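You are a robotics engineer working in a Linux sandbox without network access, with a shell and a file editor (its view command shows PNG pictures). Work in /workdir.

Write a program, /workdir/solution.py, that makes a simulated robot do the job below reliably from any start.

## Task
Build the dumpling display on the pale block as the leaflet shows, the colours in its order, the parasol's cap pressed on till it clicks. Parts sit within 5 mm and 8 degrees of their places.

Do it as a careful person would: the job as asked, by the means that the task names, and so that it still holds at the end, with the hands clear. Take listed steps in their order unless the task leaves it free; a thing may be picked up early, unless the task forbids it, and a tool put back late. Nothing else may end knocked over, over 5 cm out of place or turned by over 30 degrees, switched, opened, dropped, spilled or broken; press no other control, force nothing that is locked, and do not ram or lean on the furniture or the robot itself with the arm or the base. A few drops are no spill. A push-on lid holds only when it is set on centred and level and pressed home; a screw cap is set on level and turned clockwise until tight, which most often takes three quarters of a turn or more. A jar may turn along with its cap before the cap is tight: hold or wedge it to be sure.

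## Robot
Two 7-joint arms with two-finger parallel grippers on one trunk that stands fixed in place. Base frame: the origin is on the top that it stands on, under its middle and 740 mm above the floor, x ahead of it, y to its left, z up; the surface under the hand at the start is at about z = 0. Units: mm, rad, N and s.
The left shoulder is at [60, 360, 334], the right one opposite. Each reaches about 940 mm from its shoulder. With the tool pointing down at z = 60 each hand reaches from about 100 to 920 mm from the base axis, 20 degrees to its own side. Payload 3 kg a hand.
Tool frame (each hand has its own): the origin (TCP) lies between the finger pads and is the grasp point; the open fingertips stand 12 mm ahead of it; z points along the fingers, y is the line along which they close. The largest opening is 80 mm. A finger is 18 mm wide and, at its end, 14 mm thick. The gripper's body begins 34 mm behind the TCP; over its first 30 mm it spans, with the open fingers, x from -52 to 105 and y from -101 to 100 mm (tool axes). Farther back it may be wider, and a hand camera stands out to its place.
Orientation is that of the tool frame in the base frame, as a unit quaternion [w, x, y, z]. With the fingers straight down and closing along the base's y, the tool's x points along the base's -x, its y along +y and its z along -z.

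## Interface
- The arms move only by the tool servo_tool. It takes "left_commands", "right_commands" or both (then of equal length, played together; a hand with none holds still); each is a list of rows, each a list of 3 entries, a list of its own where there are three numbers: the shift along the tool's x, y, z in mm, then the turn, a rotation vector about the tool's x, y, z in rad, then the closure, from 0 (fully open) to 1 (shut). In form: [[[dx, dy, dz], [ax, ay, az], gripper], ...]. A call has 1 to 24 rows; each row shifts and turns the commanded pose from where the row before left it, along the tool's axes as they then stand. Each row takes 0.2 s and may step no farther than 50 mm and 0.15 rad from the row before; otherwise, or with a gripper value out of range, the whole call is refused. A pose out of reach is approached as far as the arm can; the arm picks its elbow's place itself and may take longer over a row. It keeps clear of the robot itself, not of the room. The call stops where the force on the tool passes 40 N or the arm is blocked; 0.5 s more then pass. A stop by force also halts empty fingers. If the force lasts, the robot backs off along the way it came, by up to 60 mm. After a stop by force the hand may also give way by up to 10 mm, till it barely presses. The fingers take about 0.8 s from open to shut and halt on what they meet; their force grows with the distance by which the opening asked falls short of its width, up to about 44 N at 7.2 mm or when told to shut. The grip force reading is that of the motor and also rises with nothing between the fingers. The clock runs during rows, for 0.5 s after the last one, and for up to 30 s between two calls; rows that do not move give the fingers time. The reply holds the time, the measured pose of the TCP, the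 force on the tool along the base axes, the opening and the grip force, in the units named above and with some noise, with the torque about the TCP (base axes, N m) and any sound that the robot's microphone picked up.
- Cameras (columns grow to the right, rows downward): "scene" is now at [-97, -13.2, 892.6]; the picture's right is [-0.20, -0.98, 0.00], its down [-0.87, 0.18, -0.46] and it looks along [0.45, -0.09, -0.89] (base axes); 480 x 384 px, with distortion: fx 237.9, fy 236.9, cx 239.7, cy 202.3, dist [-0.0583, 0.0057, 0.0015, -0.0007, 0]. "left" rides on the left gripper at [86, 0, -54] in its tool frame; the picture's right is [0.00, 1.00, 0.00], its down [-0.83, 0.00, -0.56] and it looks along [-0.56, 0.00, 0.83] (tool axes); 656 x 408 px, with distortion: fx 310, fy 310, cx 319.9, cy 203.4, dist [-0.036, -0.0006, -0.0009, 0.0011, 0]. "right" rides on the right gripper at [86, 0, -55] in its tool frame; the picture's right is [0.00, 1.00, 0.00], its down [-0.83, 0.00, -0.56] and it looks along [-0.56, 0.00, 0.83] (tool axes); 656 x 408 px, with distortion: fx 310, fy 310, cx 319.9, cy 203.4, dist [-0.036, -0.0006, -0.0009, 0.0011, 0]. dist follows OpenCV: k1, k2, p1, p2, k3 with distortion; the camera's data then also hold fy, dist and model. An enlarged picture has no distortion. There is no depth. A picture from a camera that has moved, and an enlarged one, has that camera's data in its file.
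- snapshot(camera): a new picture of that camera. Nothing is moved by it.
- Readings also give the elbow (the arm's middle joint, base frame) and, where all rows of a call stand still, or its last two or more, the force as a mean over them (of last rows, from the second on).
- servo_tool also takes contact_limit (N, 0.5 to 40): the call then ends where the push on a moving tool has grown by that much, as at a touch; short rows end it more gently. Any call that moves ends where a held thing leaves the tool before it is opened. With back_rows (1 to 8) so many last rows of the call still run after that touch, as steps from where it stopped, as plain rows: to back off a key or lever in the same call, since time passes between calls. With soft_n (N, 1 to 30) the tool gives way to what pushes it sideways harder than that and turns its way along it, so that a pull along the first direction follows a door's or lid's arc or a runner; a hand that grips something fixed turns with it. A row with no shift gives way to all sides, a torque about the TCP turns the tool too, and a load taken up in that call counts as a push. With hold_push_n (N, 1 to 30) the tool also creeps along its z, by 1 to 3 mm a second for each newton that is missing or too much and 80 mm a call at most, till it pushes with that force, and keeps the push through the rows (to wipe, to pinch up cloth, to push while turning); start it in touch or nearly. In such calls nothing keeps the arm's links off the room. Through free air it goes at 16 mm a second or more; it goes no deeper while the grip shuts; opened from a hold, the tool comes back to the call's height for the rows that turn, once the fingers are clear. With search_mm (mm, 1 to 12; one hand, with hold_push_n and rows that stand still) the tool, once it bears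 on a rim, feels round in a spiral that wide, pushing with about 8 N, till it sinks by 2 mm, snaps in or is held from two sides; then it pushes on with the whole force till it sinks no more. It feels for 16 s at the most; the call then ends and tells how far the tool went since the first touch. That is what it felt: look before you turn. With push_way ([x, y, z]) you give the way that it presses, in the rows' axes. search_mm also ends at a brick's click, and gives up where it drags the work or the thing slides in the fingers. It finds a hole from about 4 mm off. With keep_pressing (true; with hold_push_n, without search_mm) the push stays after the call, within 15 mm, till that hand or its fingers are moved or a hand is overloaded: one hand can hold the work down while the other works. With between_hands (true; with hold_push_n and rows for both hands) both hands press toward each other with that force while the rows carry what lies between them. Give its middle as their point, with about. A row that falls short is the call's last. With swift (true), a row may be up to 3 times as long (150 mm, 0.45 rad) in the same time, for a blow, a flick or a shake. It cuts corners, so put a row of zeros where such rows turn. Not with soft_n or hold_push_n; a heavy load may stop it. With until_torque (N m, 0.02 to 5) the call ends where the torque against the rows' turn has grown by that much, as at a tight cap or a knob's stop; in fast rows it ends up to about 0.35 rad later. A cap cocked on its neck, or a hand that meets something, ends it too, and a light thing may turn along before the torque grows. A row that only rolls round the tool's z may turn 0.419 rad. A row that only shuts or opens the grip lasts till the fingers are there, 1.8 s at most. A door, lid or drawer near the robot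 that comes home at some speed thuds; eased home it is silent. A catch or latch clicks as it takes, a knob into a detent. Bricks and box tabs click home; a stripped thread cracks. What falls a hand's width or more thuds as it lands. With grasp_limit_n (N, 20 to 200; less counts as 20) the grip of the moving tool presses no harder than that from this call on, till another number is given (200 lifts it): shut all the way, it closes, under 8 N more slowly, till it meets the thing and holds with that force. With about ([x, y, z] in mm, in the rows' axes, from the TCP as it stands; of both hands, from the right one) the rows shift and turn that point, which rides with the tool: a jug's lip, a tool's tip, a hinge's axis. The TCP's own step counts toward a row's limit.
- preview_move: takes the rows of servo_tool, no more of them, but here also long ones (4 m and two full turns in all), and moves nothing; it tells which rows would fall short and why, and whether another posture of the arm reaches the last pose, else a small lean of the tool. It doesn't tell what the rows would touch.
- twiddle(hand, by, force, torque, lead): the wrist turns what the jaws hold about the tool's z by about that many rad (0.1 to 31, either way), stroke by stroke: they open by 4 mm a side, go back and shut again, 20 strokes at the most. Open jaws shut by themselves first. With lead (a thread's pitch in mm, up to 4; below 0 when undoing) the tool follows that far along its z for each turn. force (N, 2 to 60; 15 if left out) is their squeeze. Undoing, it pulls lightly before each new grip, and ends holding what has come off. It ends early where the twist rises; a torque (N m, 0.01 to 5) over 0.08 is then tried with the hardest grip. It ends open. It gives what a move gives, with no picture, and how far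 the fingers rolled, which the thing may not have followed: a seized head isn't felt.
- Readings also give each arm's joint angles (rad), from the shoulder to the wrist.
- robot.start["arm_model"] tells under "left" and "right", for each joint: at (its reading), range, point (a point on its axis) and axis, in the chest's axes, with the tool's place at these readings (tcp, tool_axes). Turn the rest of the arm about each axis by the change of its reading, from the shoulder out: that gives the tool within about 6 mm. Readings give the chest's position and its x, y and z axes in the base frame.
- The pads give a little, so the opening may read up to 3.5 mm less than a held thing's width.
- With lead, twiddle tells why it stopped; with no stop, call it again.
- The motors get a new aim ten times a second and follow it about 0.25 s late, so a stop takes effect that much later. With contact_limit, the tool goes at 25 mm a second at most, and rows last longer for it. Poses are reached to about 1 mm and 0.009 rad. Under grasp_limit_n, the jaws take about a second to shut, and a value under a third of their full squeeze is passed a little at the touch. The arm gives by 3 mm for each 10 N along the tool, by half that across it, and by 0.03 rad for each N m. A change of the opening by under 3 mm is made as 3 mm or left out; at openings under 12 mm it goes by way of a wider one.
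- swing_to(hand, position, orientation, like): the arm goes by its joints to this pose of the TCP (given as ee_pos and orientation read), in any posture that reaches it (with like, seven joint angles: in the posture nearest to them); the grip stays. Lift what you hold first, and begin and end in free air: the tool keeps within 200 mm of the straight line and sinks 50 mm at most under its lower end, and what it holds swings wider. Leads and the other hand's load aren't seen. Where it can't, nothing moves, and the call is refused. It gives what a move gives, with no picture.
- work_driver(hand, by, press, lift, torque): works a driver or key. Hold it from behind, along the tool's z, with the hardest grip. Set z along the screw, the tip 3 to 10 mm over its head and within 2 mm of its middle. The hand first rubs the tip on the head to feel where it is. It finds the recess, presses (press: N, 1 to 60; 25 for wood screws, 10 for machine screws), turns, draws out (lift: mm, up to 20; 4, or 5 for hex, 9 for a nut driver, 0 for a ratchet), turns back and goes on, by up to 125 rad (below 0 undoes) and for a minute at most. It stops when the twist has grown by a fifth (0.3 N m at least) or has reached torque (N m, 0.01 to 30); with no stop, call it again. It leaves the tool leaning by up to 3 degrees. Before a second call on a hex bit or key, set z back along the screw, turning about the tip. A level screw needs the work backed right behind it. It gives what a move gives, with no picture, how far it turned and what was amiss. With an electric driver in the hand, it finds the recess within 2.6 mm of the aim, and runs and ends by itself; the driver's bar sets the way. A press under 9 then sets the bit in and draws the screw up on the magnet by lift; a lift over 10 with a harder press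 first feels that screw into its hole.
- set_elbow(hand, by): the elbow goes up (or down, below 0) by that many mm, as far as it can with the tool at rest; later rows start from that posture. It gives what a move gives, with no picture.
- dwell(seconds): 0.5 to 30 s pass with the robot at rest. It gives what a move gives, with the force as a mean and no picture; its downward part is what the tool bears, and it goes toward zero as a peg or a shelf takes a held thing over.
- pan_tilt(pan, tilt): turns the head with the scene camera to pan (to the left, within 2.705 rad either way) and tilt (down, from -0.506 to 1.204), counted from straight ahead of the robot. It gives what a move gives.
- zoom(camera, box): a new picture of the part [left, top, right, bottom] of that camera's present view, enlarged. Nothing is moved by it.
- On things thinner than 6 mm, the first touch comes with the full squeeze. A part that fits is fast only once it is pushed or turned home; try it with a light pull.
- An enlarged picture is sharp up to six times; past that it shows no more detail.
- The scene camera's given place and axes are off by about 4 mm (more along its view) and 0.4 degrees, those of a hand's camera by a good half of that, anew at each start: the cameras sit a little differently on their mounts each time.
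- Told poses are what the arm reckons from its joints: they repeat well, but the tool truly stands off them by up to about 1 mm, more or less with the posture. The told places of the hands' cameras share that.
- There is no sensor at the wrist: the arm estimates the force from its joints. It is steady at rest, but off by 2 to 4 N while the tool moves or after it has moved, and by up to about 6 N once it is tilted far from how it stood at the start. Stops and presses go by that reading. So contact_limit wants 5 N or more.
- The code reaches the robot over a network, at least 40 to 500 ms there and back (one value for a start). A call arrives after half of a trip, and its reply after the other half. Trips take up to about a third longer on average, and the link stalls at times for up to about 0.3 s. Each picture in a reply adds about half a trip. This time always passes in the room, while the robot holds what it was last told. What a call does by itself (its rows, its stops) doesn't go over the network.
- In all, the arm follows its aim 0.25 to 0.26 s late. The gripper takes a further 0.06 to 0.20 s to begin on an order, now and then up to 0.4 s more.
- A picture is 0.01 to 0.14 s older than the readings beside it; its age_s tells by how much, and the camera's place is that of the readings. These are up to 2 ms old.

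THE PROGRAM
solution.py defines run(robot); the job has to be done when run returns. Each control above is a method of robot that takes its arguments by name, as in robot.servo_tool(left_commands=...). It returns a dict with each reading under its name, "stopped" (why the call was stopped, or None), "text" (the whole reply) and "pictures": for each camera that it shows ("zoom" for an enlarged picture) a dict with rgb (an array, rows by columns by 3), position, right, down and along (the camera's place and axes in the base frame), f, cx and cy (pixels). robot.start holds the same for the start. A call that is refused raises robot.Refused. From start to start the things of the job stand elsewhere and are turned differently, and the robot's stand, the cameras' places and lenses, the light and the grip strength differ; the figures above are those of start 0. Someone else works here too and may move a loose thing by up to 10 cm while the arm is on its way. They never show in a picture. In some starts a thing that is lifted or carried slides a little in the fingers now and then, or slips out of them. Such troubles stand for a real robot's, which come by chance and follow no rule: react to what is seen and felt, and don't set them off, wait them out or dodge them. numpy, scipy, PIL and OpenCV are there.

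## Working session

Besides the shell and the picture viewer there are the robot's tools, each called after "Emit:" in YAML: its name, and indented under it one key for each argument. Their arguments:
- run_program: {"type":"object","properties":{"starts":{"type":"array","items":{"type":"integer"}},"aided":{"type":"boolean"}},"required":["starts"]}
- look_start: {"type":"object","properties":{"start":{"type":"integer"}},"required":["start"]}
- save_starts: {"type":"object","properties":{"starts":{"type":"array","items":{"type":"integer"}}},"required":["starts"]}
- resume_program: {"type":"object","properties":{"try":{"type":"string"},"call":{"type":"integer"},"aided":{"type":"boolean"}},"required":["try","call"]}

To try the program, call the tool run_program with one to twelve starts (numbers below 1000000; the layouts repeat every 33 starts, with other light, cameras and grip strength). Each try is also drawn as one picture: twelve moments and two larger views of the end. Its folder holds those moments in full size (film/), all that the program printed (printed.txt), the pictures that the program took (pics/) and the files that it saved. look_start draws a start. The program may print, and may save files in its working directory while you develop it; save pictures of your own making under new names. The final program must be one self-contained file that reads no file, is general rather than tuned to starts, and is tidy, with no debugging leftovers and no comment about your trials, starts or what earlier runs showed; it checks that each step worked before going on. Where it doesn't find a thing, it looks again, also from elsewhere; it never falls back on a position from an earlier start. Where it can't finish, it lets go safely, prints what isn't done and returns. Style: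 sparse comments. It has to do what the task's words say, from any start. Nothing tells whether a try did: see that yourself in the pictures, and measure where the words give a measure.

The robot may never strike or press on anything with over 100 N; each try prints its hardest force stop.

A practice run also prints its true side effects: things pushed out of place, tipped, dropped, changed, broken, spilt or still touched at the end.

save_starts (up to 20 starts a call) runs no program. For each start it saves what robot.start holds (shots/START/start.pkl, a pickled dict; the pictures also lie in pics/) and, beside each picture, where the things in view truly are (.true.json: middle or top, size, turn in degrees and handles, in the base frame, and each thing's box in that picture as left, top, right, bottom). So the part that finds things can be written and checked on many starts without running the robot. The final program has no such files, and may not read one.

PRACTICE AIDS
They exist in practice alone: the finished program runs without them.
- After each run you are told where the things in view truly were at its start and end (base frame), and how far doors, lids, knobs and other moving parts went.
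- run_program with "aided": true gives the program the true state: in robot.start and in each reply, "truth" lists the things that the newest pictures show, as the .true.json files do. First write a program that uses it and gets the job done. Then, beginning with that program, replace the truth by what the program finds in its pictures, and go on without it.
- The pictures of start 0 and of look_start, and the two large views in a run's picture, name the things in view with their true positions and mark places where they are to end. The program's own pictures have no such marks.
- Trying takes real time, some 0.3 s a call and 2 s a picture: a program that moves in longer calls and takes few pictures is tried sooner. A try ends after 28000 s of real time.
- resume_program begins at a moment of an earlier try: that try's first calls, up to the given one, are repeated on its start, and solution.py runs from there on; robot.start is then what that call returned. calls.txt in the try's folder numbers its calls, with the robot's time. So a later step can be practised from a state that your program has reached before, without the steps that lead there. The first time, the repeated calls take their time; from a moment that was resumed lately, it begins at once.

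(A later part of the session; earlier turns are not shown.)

```bash
cd /workdir; cat dev/src/a_geom.py dev/src/b_parts.py dev/src/c_arm.py
```

```text
"""Builds the dumpling display: sticks, dumplings, sign, pole, canopy and cap.

Lengths are in mm. Poses are 4 x 4 matrices in the base frame unless named otherwise.
"""
import contextlib
import functools
import itertools

import cv2
import numpy as np
from numpy.linalg import inv, norm
from scipy.sparse.csgraph import dijkstra
from scipy.spatial import ConvexHull
from scipy.spatial.distance import cdist
from scipy.spatial.transform import Rotation

X, Y, Z = np.eye(3)
HERE = np.eye(4)


class Trouble(Exception):
    """A step did not work."""


class Awkward(Trouble):
    """A step has to be planned anew, though all is where it is thought to be."""


class Hopeless(Exception):
    """The job cannot go on."""


# ---------------------------------------------------------------- geometry

def unit(v):
    return v / np.maximum(norm(v, axis=-1, keepdims=True), 1e-9)


def pose(position=(0, 0, 0), rotvec=(0, 0, 0)):
    position, rotvec = np.broadcast_arrays(np.array(position, float), np.array(rotvec, float))
    T = np.zeros(position.shape[:-1] + (4, 4))
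    T[..., :3, :3] = Rotation.from_rotvec(rotvec.copy()).as_matrix()
    T[..., :3, 3] = position
    T[..., 3, 3] = 1
    return T


def shift(x=0, y=0, z=0):
    return pose((x, y, z))


def spin(axis, degrees):
    return pose(rotvec=axis * np.radians(degrees))


def turns(step):
    return np.array([spin(Z, yaw) for yaw in range(0, 360, step)])


def spot(T):
    return T[..., :3, 3]


def rotvec_of(T):
    return Rotation.from_matrix(T[..., :3, :3]).as_rotvec()


def angle(a, b):
    return np.degrees(np.arccos(np.clip((unit(a) * unit(b)).sum(-1), -1, 1)))


def apply(T, points):
    origin = T[..., None, :3, 3] if T.ndim > 2 else spot(T)
    return np.asarray(points, float) @ np.swapaxes(T[..., :3, :3], -1, -2) + origin


def near(A, B, distance, degrees):
    return norm(spot(A) - spot(B)) < distance and norm(rotvec_of(inv(A) @ B)) < np.radians(degrees)


def blend(A, B, share):
    step = inv(A) @ B
    return A @ pose(np.multiply.outer(share, spot(step)), np.multiply.outer(share, rotvec_of(step)))


def tool_pose(position, yaw=0, lean=0):
    """Fingers down, camera toward the robot; a lean above 0 lowers the camera."""
    return pose(position) @ spin(Z, yaw) @ spin(Y, 180 - lean)


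def box(T, width, depth, low, high):
    return T @ shift(z=(low + high) / 2), np.array([width, depth, high - low]) / 2


def drum(T, radius, low, high):
    return T @ shift(z=(low + high) / 2), np.array([radius, (high - low) / 2])


def balls(low, high, radius):
    """Balls (x, y, z, radius) that fill a box."""
    axes = [np.linspace(a + radius, b - radius, int(np.ceil((b - a - 2 * radius) / (1.5 * radius))) + 1)
            for a, b in zip(low, high)]
    return np.array([[*centre, radius] for centre in itertools.product(*axes)])


def carry(T, spheres):
    centres = apply(T, spheres[:, :3])
    return np.concatenate([centres, np.broadcast_to(spheres[:, 3:], centres.shape[:-1] + (1,))], -1)


ROOMY = 30.0


def clearance(spheres, solids):
    """The least gap, up to ROOMY, between each set of spheres and the boxes and drums."""
    flat = spheres.reshape(-1, 4)
    centres, radii = flat[:, :3].T.copy(), flat[:, 3].copy()
    least = np.full(len(flat), ROOMY)
    poses = np.array([T for T, _ in solids])
    extents = (np.abs(poses[:, :3, :3]) @ np.array([half[[0, -2, -1], None] for _, half in solids]))[..., 0] + ROOMY
    lows, highs = spot(poses) - extents, spot(poses) + extents
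    for k in np.flatnonzero(((lows < (centres + radii).max(1)) & (highs > (centres - radii).min(1))).all(1)):
        T, half = solids[k]
        close = np.flatnonzero(centres[2] - radii < highs[k, 2])
        d = np.abs(T[:3, :3].T @ (centres[:, close] - T[:3, 3:]))
        if len(half) == 2:
            d = np.stack([np.hypot(d[0], d[1]), d[2]])
        d -= half[:, None]
        gap = np.sqrt((np.maximum(d, 0) ** 2).sum(0)) + np.minimum(d.max(0), 0) - radii[close]
        least[close] = np.minimum(least[close], gap)
    return least.reshape(spheres.shape[:-1]).min(-1)
# ---------------------------------------------------------------- the kit

def ring(radius, z, count=32):
    turn = np.linspace(0, 2 * np.pi, count, endpoint=False)
    return np.stack([radius * np.cos(turn), radius * np.sin(turn), np.full(count, z)], 1)


def rectangle(width, depth, z, x=0):
    return np.array([[-1, -1, 0], [1, -1, 0], [1, 1, 0], [-1, 1, 0]]) * [width / 2, depth / 2, 0] + [x, 0, z]


class Figure:
    """What there is to see of a thing: convex hulls, and flat marks with the way that they face."""

    def __init__(self, hulls, marks):
        self.hulls, self.marks = hulls, marks
        self.planes = [np.unique(ConvexHull(hull).equations.round(5), axis=0) for hull in hulls]

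    def hides(self, points, eye):
        hidden = np.zeros(len(points), bool)
        for planes in self.planes:
            out = points @ planes[:, :3].T + planes[:, 3] + .4
            rise = (eye - points) @ planes[:, :3].T + 1e-9
            hidden |= np.where(rise < 0, -out / rise, 0).max(1) < np.where(rise > 0, -out / rise, 1).min(1)
        return hidden


def group(*members):
    """Shapes at poses, seen as one figure."""
    return Figure([apply(T, hull) for shape, T in members for hull in shape.hulls],
                  [(apply(T, mark), T[:3, :3] @ facing) for shape, T in members for mark, facing in shape.marks])


class Shape(Figure):
    """Convex pieces along z, each a list of (half width, z) and a thickness, or None if round."""

    def __init__(self, *pieces, marks=(), silhouette=True, solids=None):
        self.pieces = pieces
        self.length = max(profile[-1][1] for profile, _ in pieces)
        self.reversal = shift(z=self.length) @ spin(Y, 180)
        self.corners = [np.vstack([ring(r, z) if depth is None else rectangle(2 * r, depth, z) for r, z in profile])
                        for profile, depth in pieces]
        super().__init__(self.corners if silhouette else [], marks)
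        self.solids = solids or [drum(HERE, r, low, high) if depth is None else box(HERE, 2 * r, depth, low, high)
                                 for r, depth, low, high in self.layers()]
        points = np.vstack([ring(r, low, int(r / 3) + 3) if depth is None else rectangle(2 * r, depth, low)
                            for r, depth, low, _ in self.layers(20)])
        self.spheres = np.c_[points, np.ones(len(points))]

    def layers(self, height=np.inf):
        for profile, depth in self.pieces:
            r, z = np.transpose(profile)
            cuts = np.linspace(z[0], z[-1], int(max(abs(r[-1] - r[0]) / 11, (z[-1] - z[0]) / height)) + 2)
            for low, high in zip(cuts, cuts[1:]):
                yield np.interp(np.linspace(low, high, 9), z, r).max(), depth, low, high


DECK = 32
STICK_SLOTS = [shift(x, 0, 10) for x in (-88, -33, 22, 77)]
SIGN_SLOT = shift(-144.4, 0, 18)
POLE_HOLE = shift(151, 18, 10)
RACK_STICKS = [shift(x, -30, 10) @ spin(X, 1.4) for x in (-65, -20, 25, 70)]
RACK_SIGN = shift(-45, 32.6, 18)
RACK_POLE = shift(47, 32.6, 10)
SHOULDER, COLLAR, HUB_FOOT, CAP_SEAT, TRAY_FLOOR = 57.5, 152, 16, 174.5, 4
ROWS = [("green", "brown", "green", "brown"), ("white", "yellow", "white", "yellow"), ("pink", "green", "pink", "green")]

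STICK = Shape(([(5.5, 0), (5.5, 58)], 4), ([(2, 58), (2, 143), (.8, 150)], None), marks=[(rectangle(11, 4, 58), Z)])
DUMPLING = Shape(([(15.9 * np.cos(t), 13.5 + 15.9 * np.sin(t)) for t in np.linspace(-1.014, 1.014, 11)], None),
                 marks=[(ring(4.4, 27), Z), (ring(4.4, 0), -Z)])
SIGN = Shape(([(20, 0), (20, 78), (.2, 90)], 6),
             marks=[(rectangle(0, 6, 78, 20 * side)[1:3], unit(X * side + Z / 2)) for side in (1, -1)])
POLE = Shape(([(3.9, 0), (3.9, 148)], None), ([(7.5, 148), (7.5, COLLAR)], None),
             ([(2.95, COLLAR), (2.95, 182.5), (1.6, 184)], None))
CANOPY = Shape(([(52, 0), (52.8, 1), (8, 20)], None), ([(8.3, 19), (8.3, 37), (7.3, 38)], None),
               marks=[(ring(3.5, 38), Z)])
CAP = Shape(([(8, 0), (8, 15), (4, 20)], None), marks=[(ring(4, 20), Z), (ring(4.4, 0), -Z)])
BLOCK = Shape(([(180, 0), (180, DECK)], 96), silhouette=False, marks=[(mark, Z) for mark in [
    rectangle(360, 96, DECK), rectangle(40.6, 6.6, DECK - 1.6, SIGN_SLOT[0, 3]), ring(4.3, DECK - 11.6) + spot(POLE_HOLE),
    *[rectangle(11.6, 4.6, DECK - 1.6, slot[0, 3]) for slot in STICK_SLOTS]]])
RACK = Shape(([(90, 0), (90, DECK)], 110), silhouette=False, marks=[(mark, Z) for mark in [
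    rectangle(180, 110, DECK), *[rectangle(14.8, 7.8, DECK) + spot(slot) * [1, 1, 0] for slot in RACK_STICKS]]])
TRAY = Shape(([(99, 0), (99, 12)], 262), marks=[(rectangle(198, 262, 10), Z)], silhouette=False, solids=[
    box(HERE, 198, 262, 0, TRAY_FLOOR), *[box(shift(x), 9, 262, 0, 12) for x in (-94.5, 94.5)],
    *[box(shift(0, y), 198, 9, 0, 12) for y in (-126.5, 126.5)]])
PAGE = np.array([[-96.5, -210, 0], [-96.5, 210, 0], [45, 210, 265], [45, -210, 265]])
LEAFLET = Shape(([(97, 0), (97, 1)], 420), marks=[(PAGE, unit(Z - 2 * X))], silhouette=False, solids=[
    box(shift(-96.5) @ spin(Y, 28.1), 6, 424, 0, 303), box(shift(96) @ spin(Y, -11), 6, 424, 0, 272)])
FIXTURES = {"block": BLOCK, "leaflet": LEAFLET, "tray": TRAY, "rack": RACK}


class Grasp:
    """A tool pose in a part's frame, the width between the pads, and how much it is to be avoided."""
    sink, askew = 0, False

    def __init__(self, tool, width, bias):
        self.tool, self.width, self.bias = tool, width, bias
        self.opening = width + (20 if width < 10 else 12)

    def withdrawn(self, goal, distance):
        return shift(z=distance) @ goal


class Pinch(Grasp):
    """A fingertip grasp, this far along a part that lies on the ground; for a thin one the fingers sink right down."""

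    def __init__(self, rest, along, yaw, lean, width, sink=0):
        foot = inv(rest) @ pose(apply(rest, Z * along) * [1, 1, 0])
        tool = tool_pose((-7 * np.sin(np.radians(lean)), 0, max(reach(lean), heel(lean)) + 2), 0, lean)
        super().__init__(foot @ spin(Z, yaw) @ tool, width, 4 + abs(lean) / 20 + 7 * (yaw % 90 > 0))
        self.sink, self.askew = sink, yaw % 90 > 0

    def withdrawn(self, goal, distance):
        return goal @ shift(z=-distance)


class Kind:
    """A sort of part: its tint against the table's, its grasps, and the turn that leaves it as it is.

    It can be laid down in its rests; after a fall it may also be found in the odd ones.
    """

    def __init__(self, name, shape, tint, grasps, turn, rests, odd_rests=()):
        self.name, self.shape, self.tint, self.grasps = name, shape, tint, grasps
        self.turns, self.rests, self.odd_rests = turns(turn), rests, odd_rests


def resting(shape, height, step, tilt=90, roll=0):
    """Poses on level ground, with the middle at this height, turned in steps."""
    return list(shift(z=height) @ turns(step) @ spin(X, tilt) @ spin(Z, roll) @ shift(z=-shape.length / 2))


def reach(lean):
    """How far the fingertips' lowest corner lies below the TCP."""
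    return 12 * np.cos(np.radians(lean)) + 9 * abs(np.sin(np.radians(lean)))


def heel(lean):
    """How far the gripper's body reaches below the TCP, on the side away from the camera."""
    return -52.3 * np.sin(np.radians(lean)) - 45.4 * np.cos(np.radians(lean))


def blindness(lean):
    """Leant this far, the fingers hide a thin part's foot from the hand camera."""
    return 14 * (lean < -30)


LEANS = [0, *[side * lean for lean in (15, 30, 45, 60, 75, 90) for side in (1, -1)]]
PINCHES = list(itertools.product((90, 270), (15, 0, -15, -30, -40, -50)))
FALLEN_STICK, FALLEN_SIGN, FALLEN_CAP = resting(STICK, 2, 6), resting(SIGN, 3, 10), resting(CAP, 8, 30)
FALLEN_POLE = resting(POLE, 6.1, 6, tilt=88.6)
STICKS = Kind("stick", STICK, (-.02, -.08, .05), [
    Grasp(tool_pose((0, 0, 128), yaw, lean), 4, abs(lean) / 12 + blindness(lean) + .3 * (yaw != 90))
    for yaw in range(0, 180, 15) for lean in LEANS] + [
    Pinch(FALLEN_STICK[0], 128, yaw, lean, 4, sink=2.5) for yaw, lean in PINCHES], 180, FALLEN_STICK)
SIGNS = Kind("sign", SIGN, (-.38, .75, -.9), [
    Grasp(tool_pose((x, 0, z), yaw, lean), 6, abs(lean) / 25 + blindness(lean) / 2 + abs(x) / 20 + (z - 66) / 2.5)
    for yaw in (0, 180) for lean in (*LEANS, 22) for x in (-8, 0, 8, 13) for z in (66, 74, 80)] + [
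    Grasp(tool_pose((0, 0, 66), yaw, lean), 40, abs(lean) / 25 + 2) for yaw in (90, 270) for lean in LEANS] + [
    Pinch(FALLEN_SIGN[0], 66, yaw, lean, 40, sink=2) for yaw, lean in PINCHES],
    360, FALLEN_SIGN, resting(SIGN, 20, 10, roll=90) + resting(SIGN, 45, 10, tilt=0)[:18])
POLES = Kind("pole", POLE, (-.05, .15, -1.3), [
    Grasp(tool_pose((0, 0, 168), 0, lean), 6, abs(lean) / 12 + blindness(lean)) for lean in LEANS] + [
    Pinch(FALLEN_POLE[0], 168, yaw, lean, 6) for yaw, lean in PINCHES], 15, FALLEN_POLE)
CANOPIES = Kind("canopy", CANOPY, (.95, .16, -.8), [
    Grasp(tool_pose((0, 0, 21.5 + reach(lean)), 0, lean), 16.6, abs(lean) / 12) for lean in LEANS[:7]], 15, [HERE])
CAPS = Kind("cap", CAP, (.13, -.65, -.45), [
    Grasp(tool_pose((np.sign(lean) * (6 - reach(90 - abs(lean))), 0, 14), 0, lean), 16, abs(lean) / 90) for lean in LEANS]
    + [Pinch(FALLEN_CAP[0], 10, yaw, lean, (16, 18, 21, 22, 22, 22, 20)[abs(yaw % 180 - 90) // 15])
       for yaw in range(0, 360, 15) for lean in (22, 0, -15, -30, -40, -50, -54)],
    15, FALLEN_CAP, [HERE])
DUMPLINGS = {colour: Kind(colour + " dumpling", DUMPLING, tint, [
    Grasp(tool_pose((0, 0, 13.5), 0, lean) @ shift(z=-back), 31, abs(lean) / 12 + back / 8)
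    for lean in LEANS for back in (4, 7.5)] + [
    Grasp(tool_pose((0, 0, 13.5), yaw, lean) @ shift(z=-7.5), 31, 12)
    for yaw in (0, 5, 10) for lean in (22, 30, -37, -45, -52)],
    15, [HERE], [rest for tilt in (41, 61, 80) for rest in resting(DUMPLING, 15.6, 20, tilt)])
    for colour, tint in [("green", (-.44, -.35, .28)), ("brown", (.24, .13, -.45)), ("white", (-.23, .3, .57)),
                         ("yellow", (-.08, -.65, .38)), ("pink", (.15, .43, .15))]}
# ---------------------------------------------------------------- arms

HAND = np.vstack([
    balls((-21, -101, -52), (21, 101, -34), 9), balls((-24, -103, -100), (24, 103, -50), 24),
    balls((-52, -18, -88), (-32, 18, -45), 10), balls((-53, -18, -53), (-45, 18, -45), 4),
    balls((-28, -103, -152), (28, 103, -96), 28),
    [[88, 0, -56, 21], [64, 0, -70, 11], [48, 0, -77, 11], [32, 0, -85, 11]],
    [[0, 0, -122, 46], [0, 0, -160, 46]]])
PALM = np.array([[0, y, -40, 51] for y in range(-50, 51, 25)])  # what the robot keeps away from its own foot
FINGER = np.array([[-2.5, 7, 5, 7], [2.5, 7, 5, 7], [-2.5, 8, -4, 7.5], [2.5, 8, -4, 7.5],
                   [0, 13, -15, 9.5], [0, 17, -27, 10.5], [-7, 7, 10, 2.8], [7, 7, 10, 2.8]])


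def hand_spheres(opening):
    finger = FINGER + [0, opening / 2, 0, 0]
    return np.vstack([HAND, finger, finger * [1, -1, 1, 1]])


class Arm:
    """One arm: its model, its readings and its moves."""

    def __init__(self, robot, side):
        self.robot, self.side = robot, side
        model = robot.start["arm_model"][side]
        chest = pose(robot.start["chest position"])
        chest[:3, :3] = np.transpose(robot.start["chest axes"])
        self.home = np.array(model["at"])
        self.low, self.high = np.transpose(model["range"])
        self.low[5] = 0  # bent back, the hand comes too near the forearm
        self.points = apply(chest, model["point"])
        self.axes = unit(np.array(model["axis"]) @ chest[:3, :3].T)
        self.skews = np.cross(np.eye(3), self.axes[:, None])
        self.tool = chest @ pose(model["tcp"], Rotation.from_matrix(np.transpose(model["tool_axes"])).as_rotvec())
        self.shoulder = self.points[1]
        self.bodies = self.link_spheres()
        self.foot = np.array([[*(self.shoulder + X * 28 - Z * down), 56] for down in (160, 200, 240)])
        self.mount = np.zeros(6)
        self.closure = 0.0
        self.held = self.grasp = self.in_hand = self.parked = self.table_tint = None
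        self.heard_click = False
        self.read(robot.start)

    def link_spheres(self):
        p, a = self.points, self.axes
        forearm = a[4] * ((p[4] - p[3]) @ a[4])
        across = [-1, 0, 1]
        spheres = {
            0: [[*(p[1] - Z * down), 60] for down in (60, 110, 160)] + [[*(p[1] + a[1] * 68 * s), 60] for s in across],
            2: [[*(p[1] + (p[2] - p[1]) * s), 62] for s in (.3, .5, .7, .85)]
            + [[*(p[3] + a[3] * 55 * s), 60] for s in across],
            4: [[*(p[4] - forearm * s), 60] for s in (.85, .7, .55, .4)]
            + [[*(p[4] - forearm * s + a[5] * 70 * t), 56] for s in (0, .2) for t in across],
            5: [[*(p[6] + unit(p[6] - spot(self.tool)) * up), 48] for up in (75, 105, 140)]}
        return {link: np.array(rows) for link, rows in spheres.items()}

    def links(self, q):
        turn = (q - self.home)[..., None, None]
        R = np.eye(3) + np.sin(turn) * self.skews + (1 - np.cos(turn)) * (self.skews @ self.skews)
        T = np.zeros(q.shape + (4, 4))
        T[..., :3, :3] = R
        T[..., :3, 3] = self.points - (R @ self.points[..., None])[..., 0]
        T[..., 3, 3] = 1
        for j in range(1, 7):
            T[..., j, :, :] = T[..., j - 1, :, :] @ T[..., j, :, :]
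        return T

    def tcp(self, q):
        return self.links(q)[..., 6, :, :] @ self.tool

    def spheres(self, q, links=(0, 2, 4, 5)):
        T = self.links(q)
        return np.concatenate([carry(T[..., j, :, :], self.bodies[j]) for j in links], -2)

    def solve(self, goals, q, steps):
        """Least joint motion from the postures q to the goals; also tells which got there."""
        for _ in range(steps):
            T = self.links(q)
            tool = T[:, 6] @ self.tool
            axes = (T[..., :3, :3] @ self.axes[..., None])[..., 0]
            points = (T[..., :3, :3] @ self.points[..., None])[..., 0] + spot(T)
            J = np.concatenate([np.cross(axes, spot(tool)[:, None] - points) / 300, axes], -1)
            error = np.hstack([(spot(goals) - spot(tool)) / 300, rotvec_of(goals @ inv(tool))])
            step = (J @ np.linalg.solve(J.transpose(0, 2, 1) @ J + 1e-3 * np.eye(6), error[..., None]))[..., 0]
            q = np.clip(q + step / np.maximum(1, 2 * np.abs(step).max(1, keepdims=True)), self.low, self.high)
        return q, norm(error, axis=1) < 3e-3

    def slack(self, q):
        return np.minimum(q - self.low, self.high - q).min(-1)

    def seeds(self, goals):
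        """Postures to solve from: elbow up or swung to a side, wrist turned various ways."""
        wrist = spot(goals) - 200 * goals[:, :3, 2] - self.shoulder
        bearing = np.arctan2(wrist[:, 1], wrist[:, 0]) * np.sign(self.axes[0, 2])
        styles = [[0, 0, 0, 2.2, 0, 1, roll] for roll in (-2.4, -.8, .8)]
        styles += [[s * .6, .3, -s * .6, 2.2, s * t, 1.2, roll] for s in (-1, 1) for t in (-1, 1) for roll in (-2, .4)]
        return np.array(styles) + bearing[:, None, None] * np.eye(7)[0]

    def read(self, reply):
        w, x, y, z = reply[self.side + "_orientation"]
        self.pose = pose(reply[self.side + "_ee_pos"], Rotation.from_quat([x, y, z, w]).as_rotvec())
        self.q = np.array(reply[self.side + "_joint angles"])
        self.width = reply[self.side + "_gripper_width"]
        self.heard_click |= any(sound in str(reply.get("heard")) for sound in ("snap", "click"))
        return reply

    def servo(self, rows, **options):
        rows = [[list(map(float, step)), list(map(float, turn)), closure] for step, turn, closure in rows]
        return self.read(self.robot.servo_tool(**{self.side + "_commands": rows}, **options))

    def slide(self, *goals, step=45, **options):
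        """Goes straight through the goals; tells whether it was stopped on the way."""
        path = [self.pose]
        for goal in goals:
            way = inv(path[-1]) @ goal
            count = int(max(norm(spot(way)) / step, norm(rotvec_of(way)) / .13)) + 1
            path += list(blend(path[-1], goal, np.arange(1, count + 1) / count))
        steps = inv(path[:-1]) @ np.array(path[1:])
        rows = list(zip(spot(steps), rotvec_of(steps), itertools.repeat(self.closure)))
        return any(self.servo(rows[i:i + 24], **options)["stopped"] for i in range(0, len(rows), 24))

    def settle(self, goal, point, within):
        """Brings a point of the tool frame over where the goal has it, always from one side, as the joints stick."""
        aim = goal
        for _ in range(4):
            aside = unit(np.cross(Z, spot(goal) - self.shoulder)) * 3 + Z * 6
            self.slide(pose(aside) @ aim, aim, step=20)
            miss = (apply(goal, point) - apply(self.pose, point)) * [1, 1, 0]
            if norm(miss) < within:
                break
            aim = pose(miss) @ self.pose

    def open(self, *widths):
        closures = np.clip(1 - np.array(widths) / 80, 0, 1).tolist()
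        if closures != [self.closure]:
            self.closure = closures[-1]
            self.servo([(np.zeros(3), np.zeros(3), closure) for closure in closures])

    def let_go(self):
        """Opens by a little at first, so that what is left standing can't be flicked over."""
        self.open(*[self.grasp.width + 3.8] * 3, self.grasp.opening)
        self.held = None

    def hand(self, opening=None):
        """Spheres, in the tool frame, for the hand and what it holds."""
        load = carry(self.in_hand, self.held.shape.spheres) if self.held else np.zeros((0, 4))
        return np.vstack([hand_spheres(self.width if opening is None else opening), load])

    def outline(self, q):
        return np.vstack([self.spheres(q), self.foot[1:] + [-24, 0, -15, 20], carry(self.tcp(q), hand_spheres(60))])

    def swing_call(self, q, goal):
        x, y, z, w = Rotation.from_matrix(goal[:3, :3]).as_quat().tolist()
        return self.read(self.robot.swing_to(hand=self.side, position=spot(goal).tolist(),
                                             orientation=[w, x, y, z], like=q.tolist()))

    def swing(self, q, goal=None):
        """Goes by the joints to the posture q, in two halves if need be; tells whether the robot allowed it."""
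        goal, origin = self.tcp(q) if goal is None else goal, (self.q, self.pose)
        try:
            stopped = self.swing_call(q, goal)["stopped"]
        except self.robot.Refused:
            return np.abs(q - self.q).max() > 1.2 and self.swing((self.q + q) / 2) and self.swing(q, goal)
        if stopped:
            with contextlib.suppress(self.robot.Refused):
                self.swing_call(*origin)
            raise Trouble(f"the {self.side} arm was stopped on its way")
        return True
```

```bash
cd /workdir; cat dev/src/d_plan.py; sed -n 1,330p dev/src/g_job.py
```

```text
# ---------------------------------------------------------------- planning

def crowding(gap):
    return 12 * (1 - np.clip(gap, 0, ROOMY) / ROOMY) ** 6 + np.where(gap > 0, 0, np.inf)


def robot_clearance(arm, q, hand, solids, other):
    """Gaps at the postures q: of the arm to the room, and of arm and hand to the robot."""
    links = arm.spheres(q, (2, 4, 5))
    outer = np.concatenate([arm.spheres(q, (4, 5)), carry(arm.tcp(q), np.vstack([hand, PALM]))], 1)
    own = np.concatenate([arm.spheres(q, (0,)), np.tile(arm.foot, (len(q), 1, 1))], 1)
    to_own = norm(outer[:, :, None, :3] - own[:, None, :, :3], axis=-1) - outer[:, :, None, 3] - own[:, None, :, 3]
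    moving = np.concatenate([links, outer[:, :-len(PALM)]], 1)
    to_other = cdist(moving[..., :3].reshape(-1, 3), other[:, :3]) - other[:, 3]
    to_other = to_other.min(1).reshape(moving.shape[:2]) - moving[..., 3]
    return clearance(links, solids), np.minimum(to_own.min((1, 2)) - 10, to_other.min(1) - 27)


def tightness(routes, opening, solids, beside_fingers):
    """How crowded the hand is along each route of tool poses."""
    body, fingers = np.split(hand_spheres(opening), [len(HAND)])
    return (crowding(clearance(carry(routes, body), solids).min(1))
            + crowding(2.5 * clearance(carry(routes, fingers), beside_fingers).min(1)) / 2)


def rate(arm, routes, rough, solids, other):
    """Cost of each straight route of the tool, and the posture for its outer end.

    A route lists tool poses from the work outward. Only those with a low rough cost are solved for.
    """
    cost = np.full(len(routes), np.inf)
    postures = np.zeros((len(routes), 7))
    order = [i for i in np.argsort(rough) if np.isfinite(rough[i])]
    for batch in (order[i:i + 60] for i in range(0, len(order), 60)):
        if rough[batch[0]] > cost.min() + 2:
            break
        seeds = arm.seeds(routes[batch, 0])
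        owner = np.repeat(batch, seeds.shape[1])
        q = seeds.reshape(-1, 7)
        worst = np.zeros(len(q))
        for k in range(routes.shape[1]):
            before = q
            q, reached = arm.solve(routes[owner, k], q, 6 if k else 16)
            keep = reached & (arm.slack(q) > .06) & (q[:, 3] > .8) & ((k == 0) | (norm(q - before, axis=1) < .7))
            q, owner, worst = q[keep], owner[keep], worst[keep]
            if not len(q):
                break
            strain = 4 * np.maximum(0, 1 - arm.slack(q) / .3) ** 2 + 3 * np.maximum(0, 1.3 - q[:, 3])
            to_room, to_robot = robot_clearance(arm, q, HAND, solids, other)
            strain += 8 * np.maximum(0, 1 - to_robot / 42) + crowding(to_robot)
            worst = np.maximum(worst, crowding(to_room) + strain)
        total = rough[owner] + worst + .3 * np.abs(q - arm.q).max(1) + .5 * np.abs(q[:, 2]) + .2 * np.abs(q[:, 4])
        for i in np.argsort(-total):
            cost[owner[i]], postures[owner[i]] = total[i], q[i]
    return cost, postures


def least_gap(arm, q, hand, solids, other):
    return np.min([clearance(carry(arm.tcp(q), hand), solids), *robot_clearance(arm, q, hand, solids, other)], 0)


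def swing_is_clear(arm, a, b, hand, solids, other):
    """Whether all keeps 20 mm away on the way from the posture a to b, less only near a tight end."""
    q = np.linspace(a, b, int(np.abs(b - a).sum() * 25) + 3)
    path, gap = spot(arm.tcp(q)), least_gap(arm, q, hand, solids, other)
    run = np.r_[0, np.cumsum(norm(np.diff(path, axis=0), axis=1))]
    first, last = min(gap[0], .8 * gap[0]), .8 * max(gap[-1], 2)
    need = np.minimum(20, np.minimum(first + .08 * run, last + .08 * (run[-1] - run)) - 1)
    bulge = norm(path - np.linspace(path[0], path[-1], len(q)), axis=1).max()
    return (gap >= need).all() and bulge < 170 and path[:, 2].min() > min(path[0, 2], path[-1, 2]) - 40


def stops_between(arm, ends):
    """Postures to stop at between two others: over each of them, half way and higher, and scattered around."""
    rng = np.random.default_rng(0)
    tools, level = arm.tcp(ends), [1, 1, 0]
    tries = []
    for q, T in zip(ends, tools):
        inward = unit(340 * X - spot(T) * level)
        tries += [(pose(up * (Z + inward * share)) @ T, q) for up in (50, 110, 190, 280) for share in (0, .5)]
        tries += [(pose(up * (Z + rng.normal(size=3) * level / 3)) @ T @ pose(rotvec=rng.normal(size=3) * up / 900),
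                   q + rng.normal(size=7) * up / 900) for up in np.linspace(25, 260, 24)]
    for share, height, reach in itertools.product((.25, .5, .75), (320, 450, 580), (270, 360, 450)):
        q = ends[0] + share * (ends[1] - ends[0])
        T = arm.tcp(q)
        T[:3, 3] = arm.shoulder * level + unit((spot(T) - arm.shoulder) * level) * reach + Z * height
        tries.append((T, q))
    q, reached = arm.solve(*map(np.array, zip(*tries)), 12)
    return q[reached]


def shortest_way(arm, nodes, clear):
    """The shortest chain of clear swings from the first posture to the second, by way of the others."""
    places = spot(arm.tcp(nodes))
    length = cdist(nodes, nodes, "chebyshev") + cdist(places, places) / 1000 + .4
    leg_is_clear = functools.cache(lambda a, b: clear(nodes[a], nodes[b]))
    while True:
        _, previous = dijkstra(length, indices=0, return_predecessors=True)
        if previous[1] < 0:
            return []
        way = [1]
        while way[0]:
            way.insert(0, previous[way[0]])
        blocked = next((leg for leg in zip(way, way[1:]) if not leg_is_clear(*leg)), None)
        if not blocked:
            return list(nodes[way[1:]])
        length[blocked] = 0


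def grope(arm, ends, roomy, clear):
    """Grows random chains of swings from both ends till two of them join; gives the stops on that way."""
    rng = np.random.default_rng(0)
    trees = [[[q]] for q in ends]
    for side in (0, 1) * 120:
        aims = ends[0] + rng.uniform() * (ends[1] - ends[0]) + rng.normal(size=(30, 7)) * .6
        chain = min(trees[side], key=lambda chain: norm(chain[-1] - aims[0]))
        steps, forward = aims - chain[-1], 1 - 2 * side
        for q in roomy(chain[-1] + steps * np.minimum(1, rng.uniform(.3, 1.5) / np.abs(steps).max(1))[:, None])[:1]:
            if clear(*[chain[-1], q][::forward]):
                trees[side].append([*chain, q])
                far = min(trees[1 - side], key=lambda chain: norm(chain[-1] - q))
                if clear(*[q, far[-1]][::forward]):
                    return [*chain[1:], q, *far[1:]]
    return []


def find_way(arm, goal, hand, solids, other):
    """Postures to swing through, so as to reach the posture goal without touching anything; none if it can't be."""
    ends = np.array([arm.q, goal])
    need = np.clip(least_gap(arm, ends, hand, solids, other).min() - 6, 9, 22)

    def roomy(q):
        high = spot(arm.tcp(q))[:, 2] > spot(arm.tcp(ends))[:, 2].min()
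        return q[high & (arm.slack(q) > .06) & (least_gap(arm, q, hand, solids, other) > need)]

    def clear(a, b):
        return swing_is_clear(arm, a, b, hand, solids, other)

    if clear(*ends):
        return [goal]
    return (shortest_way(arm, np.vstack([ends, roomy(stops_between(arm, ends))]), clear)
            or shortest_way(arm, np.vstack([ends, *grope(arm, ends, roomy, clear)]), clear))
# ---------------------------------------------------------------- the job

HOVER = 55
LET_GO = 108
SURE, CLEAR = .42, .62
EASY = 11
LOOKOUTS = [(400, 340, 600, -24), (380, 190, 520, -28), (360, 400, 480, -10)]


def room(back, side, floor=0):
    """The table, the walls ahead and to the right, and the robot's mast and feet."""
    return [box(HERE, 4000, 4000, -100, floor), box(shift(back + 192), 400, 4000, 0, 2000),
            box(shift(0, -side - 192), 4000, 400, 0, 2000), box(shift(-30), 200, 130, 0, 1000),
            *[drum(shift(60, y), radius, 0, top) for y in (360, -360) for radius, top in ((77, 70), (66, 140))]]


def deck_around(T):
    return spot(T) * [1, 1, 0] + rectangle(125, 125, DECK)


class Thing:
    """Its seat is its pose on its base, or on the table if it has none; without a seat it is held or lost."""

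    def __init__(self, name, shape):
        self.name, self.shape = name, shape
        self.base = self.seat = None

    @property
    def pose(self):
        return self.base.pose @ self.seat if self.base else self.seat

    @pose.setter
    def pose(self, T):
        self.seat = inv(self.base.pose) @ T if self.base else T

    def hulls(self):
        return [apply(self.pose, corners) for corners in ([PAGE] if self.shape is LEAFLET else self.shape.corners)]


class Part(Thing):
    """A thing that belongs in the display, at its home: a base and a seat on it."""

    def __init__(self, kind, home, slot=None):
        super().__init__(kind.name, kind.shape)
        self.kind, self.turns, self.home, self.slot = kind, kind.turns, home, slot
        self.base, self.seat = slot or (None, None)
        self.offered = self.done = False
        self.failed = []

    @property
    def place(self):
        """Its pose in a perfect display."""
        base, seat = self.home
        return (base.place if isinstance(base, Part) else base.pose) @ seat


class Job:
    def __init__(self, robot):
        self.robot = robot
        self.arms = [Arm(robot, side) for side in ("left", "right")]
        self.lenses = {arm: View(robot.start["pictures"][arm.side]) for arm in self.arms}
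        self.room = room(580, 535, floor=268)  # the least there is, until the walls are seen
        self.walls = self.first_views = None
        self.clicked = False
        self.legs = {}
        self.fixtures = [Thing(name, shape) for name, shape in FIXTURES.items()]
        self.block, self.leaflet, self.tray, self.rack = self.fixtures
        sticks = [Part(STICKS, (self.block, seat), (self.rack, slot)) for seat, slot in zip(STICK_SLOTS, RACK_STICKS)]
        dumplings = [Part(DUMPLINGS[colour], (stick, shift(z=SHOULDER + DUMPLING.length * row)))
                     for row, colours in enumerate(ROWS) for stick, colour in zip(sticks, colours)]
        sign = Part(SIGNS, (self.block, SIGN_SLOT), (self.rack, RACK_SIGN))
        self.pole = Part(POLES, (self.block, POLE_HOLE), (self.rack, RACK_POLE))
        self.canopy = Part(CANOPIES, (self.pole, shift(z=COLLAR - HUB_FOOT)))
        self.cap = Part(CAPS, (self.pole, shift(z=CAP_SEAT)))
        self.parts = [*sticks, *dumplings, sign, self.pole, self.canopy, self.cap]

    # ---- what stands where

    def things(self):
        return [thing for thing in self.fixtures + self.parts
                if thing.seat is not None and (thing.base is None or thing.base.seat is not None)]

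    def riders(self, base):
        return [part for part in self.parts if part.base is base]

    def solids(self, but=()):
        return self.room + [(thing.pose @ T, half) for thing in self.things() if thing not in but
                            for T, half in thing.shape.solids]

    def other(self, arm):
        return self.arms[1 - self.arms.index(arm)]

    def ground(self, step):
        """Places where a loose part may rest: on the table, or on the tray, the block or the rack."""
        places = table_grid(step).reshape(-1, 3)
        for thing, height in (self.tray, TRAY_FLOOR), (self.block, DECK), (self.rack, DECK):
            places[covers(thing.shape, thing.pose, places), 2] = height
        return places[(places[:, 0] < self.walls[0]) & (places[:, 1] > -self.walls[1])
                      & ~covers(LEAFLET, self.leaflet.pose, places, 10)]

    # ---- looking

    def look(self, arm, points=None, margin=0):
        """A picture from a hand camera, enlarged so as to just hold the points."""
        if points is None:
            return View(self.robot.snapshot(camera=arm.side)["pictures"][arm.side], arm)
        lens = self.lenses[arm]
        lens.told = arm.pose @ CAMERA
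        lens.place(arm.mount)
        pixels = np.clip(lens.project(points), 0, lens.size)
        half = lens.size * np.clip(((np.ptp(pixels, axis=0) + 36 + 2 * margin) / lens.size).max(), 1 / 6, 1) / 2
        middle = np.clip((pixels.min(0) + pixels.max(0)) / 2, half, lens.size - half)
        frame = np.r_[middle - half, middle + half].round().astype(int).tolist()
        return View(self.robot.zoom(camera=arm.side, box=frame)["pictures"]["zoom"], arm)

    def screens(self, view, things):
        """Hulls of the parts that may stand between the camera and these things."""
        def distance(thing):
            return norm(np.vstack(thing.hulls()) - view.eye, axis=1).min()

        arm, reach = view.arm, min(map(distance, things))
        held = [apply(view.tool @ arm.in_hand, hull) for hull in arm.held.shape.corners] if arm.held else []
        return held + [hull for part in self.things() if part in self.parts and part not in things
                       and (things[0] in self.fixtures or distance(part) < reach) and part is not things[0].base
                       for hull in part.hulls()]

    def fit(self, view, thing, about=None, slack=1):
        """Where a view shows a thing that should be near its pose, and how surely: just SURE if it is out of sight."""
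        T, figure, things, floor = thing.pose, thing.shape, [thing], -np.inf
        if thing in self.fixtures:
            frame, spread = pose(about), (3, 3, .2, 0, 0, .012)
        elif thing.base in self.fixtures:
            things += self.riders(thing)
            figure = group(*[(member.shape, inv(T) @ member.pose) for member in things])
            frame, spread, floor = T @ shift(z=11), (1.2, 1.2, .3, .02, .02, .02), DECK
        elif thing.base:
            frame, spread = T, (2, 2, 1.5, .02, .02, 0)
        else:
            turn = 0 if T[2, 2] > .95 and figure is not SIGN else min(.15, 4 / figure.length)
            tilt = turn / 2 if figure is DUMPLING else 0
            frame, spread = pose(apply(T, Z * figure.length / 2)), (4, 4, .3, tilt, tilt, turn)
        spread = np.multiply(spread, (slack, slack, 1, 1, 1, 1))
        behind = self.screens(view, things)
        if not in_sight(view, figure, T, behind, floor):
            return T, SURE
        return locate({view: behind}, figure, T, spread, frame, floor)

    def refit(self, view, thing, about):
        """Measures a thing anew, after what it stands on."""
        if thing.base:
            with contextlib.suppress(Trouble):
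                self.refit(view, thing.base, about)
        T, support = self.fit(view, thing, about)
        if support < SURE:
            raise Trouble(f"the {thing.name} is not where it was")
        thing.pose = T

    def turn_about(self, view, part):
        """Takes a part to lie end for end if that fits the view better, and tells whether it does."""
        before, support = part.pose, self.fit(view, part)[1]
        part.pose = before @ part.shape.reversal
        if self.fit(view, part)[1] > max(support, SURE) + .04:
            return True
        part.pose = before
        return False

    def refit_held(self, arm):
        """Measures how the part lies in the fingers. If it seems to have slid, a look from higher up has to agree."""
        shape, sights = arm.held.shape, {}
        frame = pose(rotvec=Y * np.arctan2(*arm.in_hand[[0, 2], 2]))
        wide = 5, .8, 7, .15 if shape is DUMPLING else .008, .14, .4 if shape is STICK else .02
        for rise in 0, 25:
            if rise:
                arm.slide(shift(z=rise) @ arm.pose)
            view = self.look(arm, apply(arm.pose @ arm.in_hand, np.vstack(shape.corners)), margin=12).from_tool()
            if not in_sight(view, shape, arm.in_hand):
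                return
            sights[view] = ()
            snug, slid = (locate(sights, shape, arm.in_hand, spread, frame)
                          for spread in ((1.2, .7, 1, .006, .012, .015), wide))
            T, support = slid if slid[1] > snug[1] + .03 else snug
            if near(T, arm.in_hand, 2.5, 2.5):
                break
        if support > SURE:
            arm.in_hand = T

    def overview(self, lookout):
        for arm in self.arms:
            arm.open(0)
            self.park(arm, lookout)
        views = [View(self.robot.snapshot(camera="scene")["pictures"]["scene"]), *map(self.look, self.arms)]
        for view in views[1:]:
            if view.arm.table_tint is None:
                view.arm.table_tint = table_tint(view)
        return views

    def find_fixtures(self, views):
        for k, thing in enumerate(self.fixtures):
            riders = [(part.shape, part.seat) for part in self.riders(thing) if thing is self.rack]
            others = [(other.shape, other.pose) for other in self.fixtures[:k] if other.seat is not None]
            T = find_fixture(views, thing.name, group((thing.shape, HERE), *riders), others)
            if T is not None and not (thing is self.block and thing.seat is not None and near(T, thing.pose, 8, 2)):
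                thing.pose = T
        if any(thing.seat is None for thing in self.fixtures):
            return False
        if not self.walls:
            behind, foot = self.leaflet.hulls(), self.leaflet.pose[0, 3]
            back = find_wall(views[1:], X, foot + np.arange(80, 260, 4), np.arange(-520, 520, 10), behind)
            side = find_wall(views[1:], -Y, np.arange(480, 800, 4), np.arange(150, 600, 10), behind)
            self.walls, self.room = (back, side), room(back, side)
        return True

    def find_seated(self, part):
        """Looks for a part in its slot of the rack and, if it has been brought there, at its home."""
        best, place = CLEAR if part.slot else SURE + .05, (None, None)
        for part.base, part.seat in filter(None, (part.slot, part.offered and part.home)):
            if part.base.seat is not None:
                views = [self.look(arm, np.vstack(part.hulls())) for arm in self.arms]
                fits = [(*self.fit(view, part, slack=1 if part.slot else 2), view) for view in views]
                (_, doubt, _), (T, support, view) = sorted(fits, key=lambda fit: fit[1])
                if support > best and doubt > .33 and (part.kind is STICKS or has_tint(view, part.kind, T)):
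                    best, place = support, (part.base, part.seat)
        part.base, part.seat = place

    def inspect(self, overviews, part, poses):
        """Takes a close look at a spot; gives how well the best pose fits, or 0 if the tint is wrong, and that pose."""
        view = self.look(overviews[0].arm, np.vstack([apply(T, np.vstack(part.shape.corners)) for T, _ in poses]))
        fits = []
        for part.seat, odd in poses:
            T, support = self.fit(view, part, slack=.6)
            fits.append((support - .16 * odd, support, T))
            if part.shape is DUMPLING and not odd and (support > .77 or not part.failed):
                break
        part.seat = None
        _, support, T = max(fits, key=lambda fit: fit[0])
        return support * has_tint(view, part.kind, T), T

    def inspect_long(self, overviews, part, poses):
        """The same from both hands, for a long part, which may lie either way round or lean on something."""
        shape, middle = part.shape, Z * part.shape.length / 2
        part.seat = poses[0][0]
        region = [apply(part.seat, middle) * [1, 1, 0] + ring(shape.length / 2 + 15, z) for z in (0, 60)]
        views = [self.look(overview.arm, np.vstack(region)) for overview in overviews]
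        for view, overview in zip(views, overviews):  # from afar the two cameras agree only by way of the block
            block = spot(self.block.pose)
            view.eye = view.eye + block - spot(self.fit(overview, self.block, block, slack=2)[0])
        sights = {view: self.screens(view, [part]) for view in views}
        part.seat, fits = None, []
        guesses = [T for up in range(3) for T in [T for T, _ in poses if abs(T[2, up]) > .9][:3]]
        for T, end in itertools.product(guesses, (HERE, shape.reversal)):
            centre = apply(T, middle)
            ray = unit(views[0].eye - centre)
            across = unit(np.cross(ray, T[:3, 2]))
            along_ray = pose(centre, Rotation.from_matrix(np.c_[np.cross(across, ray), across, ray]).as_rotvec())
            level = pose(centre, Z * np.arctan2(T[1, 2], T[0, 2]))
            for frame, spread, doubt in ((level, (11, 5, 1.5, 0, 0, .1), 0),
                                         (along_ray, (11, 3, 16, .3 if shape is SIGN else .04, .25, .07), .07)):
                fitted, support = locate(sights, shape, T @ end, spread, frame)
                lowest = apply(fitted, np.vstack(shape.corners))[:, 2].min()
                afloat = lowest - DECK * (lowest > DECK / 2)
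                fits.append((support - doubt - max(0, abs(afloat) - 5) / 25, shift(z=-afloat) @ fitted))
        support, T = max(fits, key=lambda fit: fit[0])
        return support * any(has_tint(view, part.kind, T) for view in views), T

    def find_loose(self, views, parts):
        """Scans the table for parts of one kind, and takes a close look at each likely spot."""
        kind, ground = parts[0].kind, self.ground(2.5)
        behind = [hull for thing in self.things() if thing.base or thing is self.leaflet for hull in thing.hulls()]
        spots = []
        for view, other in views, views[::-1]:
            places = changed(view, self.first_views[view.arm], ground) if parts[0].slot else ground
            spots += [(merit, poses, (view, other)) for merit, poses in scan(view, kind, places, behind)]
        middle, found = Z * kind.shape.length / 2, []
        taken = [apply(part.pose, Z * part.shape.length / 2) for part in self.things() if part in self.parts]
        for _, poses, overviews in sorted(spots, key=lambda likely: -likely[0])[:len(parts) + 6]:
            if sum(support > CLEAR for support, _ in found) == len(parts):
                break
            if all(norm(place - apply(poses[0][0], middle)) > 18 for place in taken):
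                support, T = (self.inspect_long if parts[0].slot else self.inspect)(overviews, parts[0], poses)
                if support > SURE + .02:
                    found.append((support, T))
                    if support > CLEAR or len(parts) > 1:
                        taken.append(apply(T, middle))
        for part, (_, T) in zip(parts, sorted(found, key=lambda fit: -fit[0])):
            part.seat = T
            if kind is SIGNS:  # it is alike on both faces
                part.turns = turns(180)

    def survey(self, needed):
        """Finds the fixtures and all loose parts anew, from other lookouts too while a needed part is missing."""
        for part in self.parts:
            if part.base is None:
                part.seat = None
        for lookout in LOOKOUTS:
            views = self.overview(lookout)
            self.first_views = self.first_views or dict(zip(self.arms, views[1:]))
            self.find_fixtures(views)
            for part in needed:
                if part.seat is None:
                    self.find_seated(part)
            missing = [part for part in self.parts if part.seat is None]
            for kind in dict.fromkeys(part.kind for part in missing):
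                self.find_loose(views[1:], [part for part in missing if part.kind is kind])
            if all(part.seat is not None for part in needed):
                break

    def get_bearings(self):
        for arm in self.arms:
            arm.slide(shift(z=400 - arm.pose[2, 3]) @ arm.pose)
        if not any(self.find_fixtures(self.overview(lookout)) for lookout in LOOKOUTS):
            raise Trouble("block, leaflet, tray and rack are not all in sight")
        views = []
        for arm, side in zip(self.arms, (-1, 1)):
            self.park(self.other(arm))
            arm.open(80)
            for sector in 110, 25, -60:
                goals = np.array([[pose(apply(self.block.pose, (x, 0, DECK))) @ spin(Y, tilt)
                                   @ tool_pose(Z * 125, side * (sector + turn))]
                                  for x in (-60, 0, 60) for turn in (0, -18, 18) for tilt in (0, 12, 24)])
                with contextlib.suppress(Trouble):
                    self.go(arm, goals, 80)
                    views.append(self.look(arm))
        self.block.pose = calibrate(views, self.block.pose)
        self.survey([part for part in self.parts if not part.slot])

    # ---- moving

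    def go(self, arm, routes, opening, mates=()):
        """Takes the hand to the outer end of the best of these routes, and tells which that is."""
        solids, other = self.solids(), self.other(arm)
```

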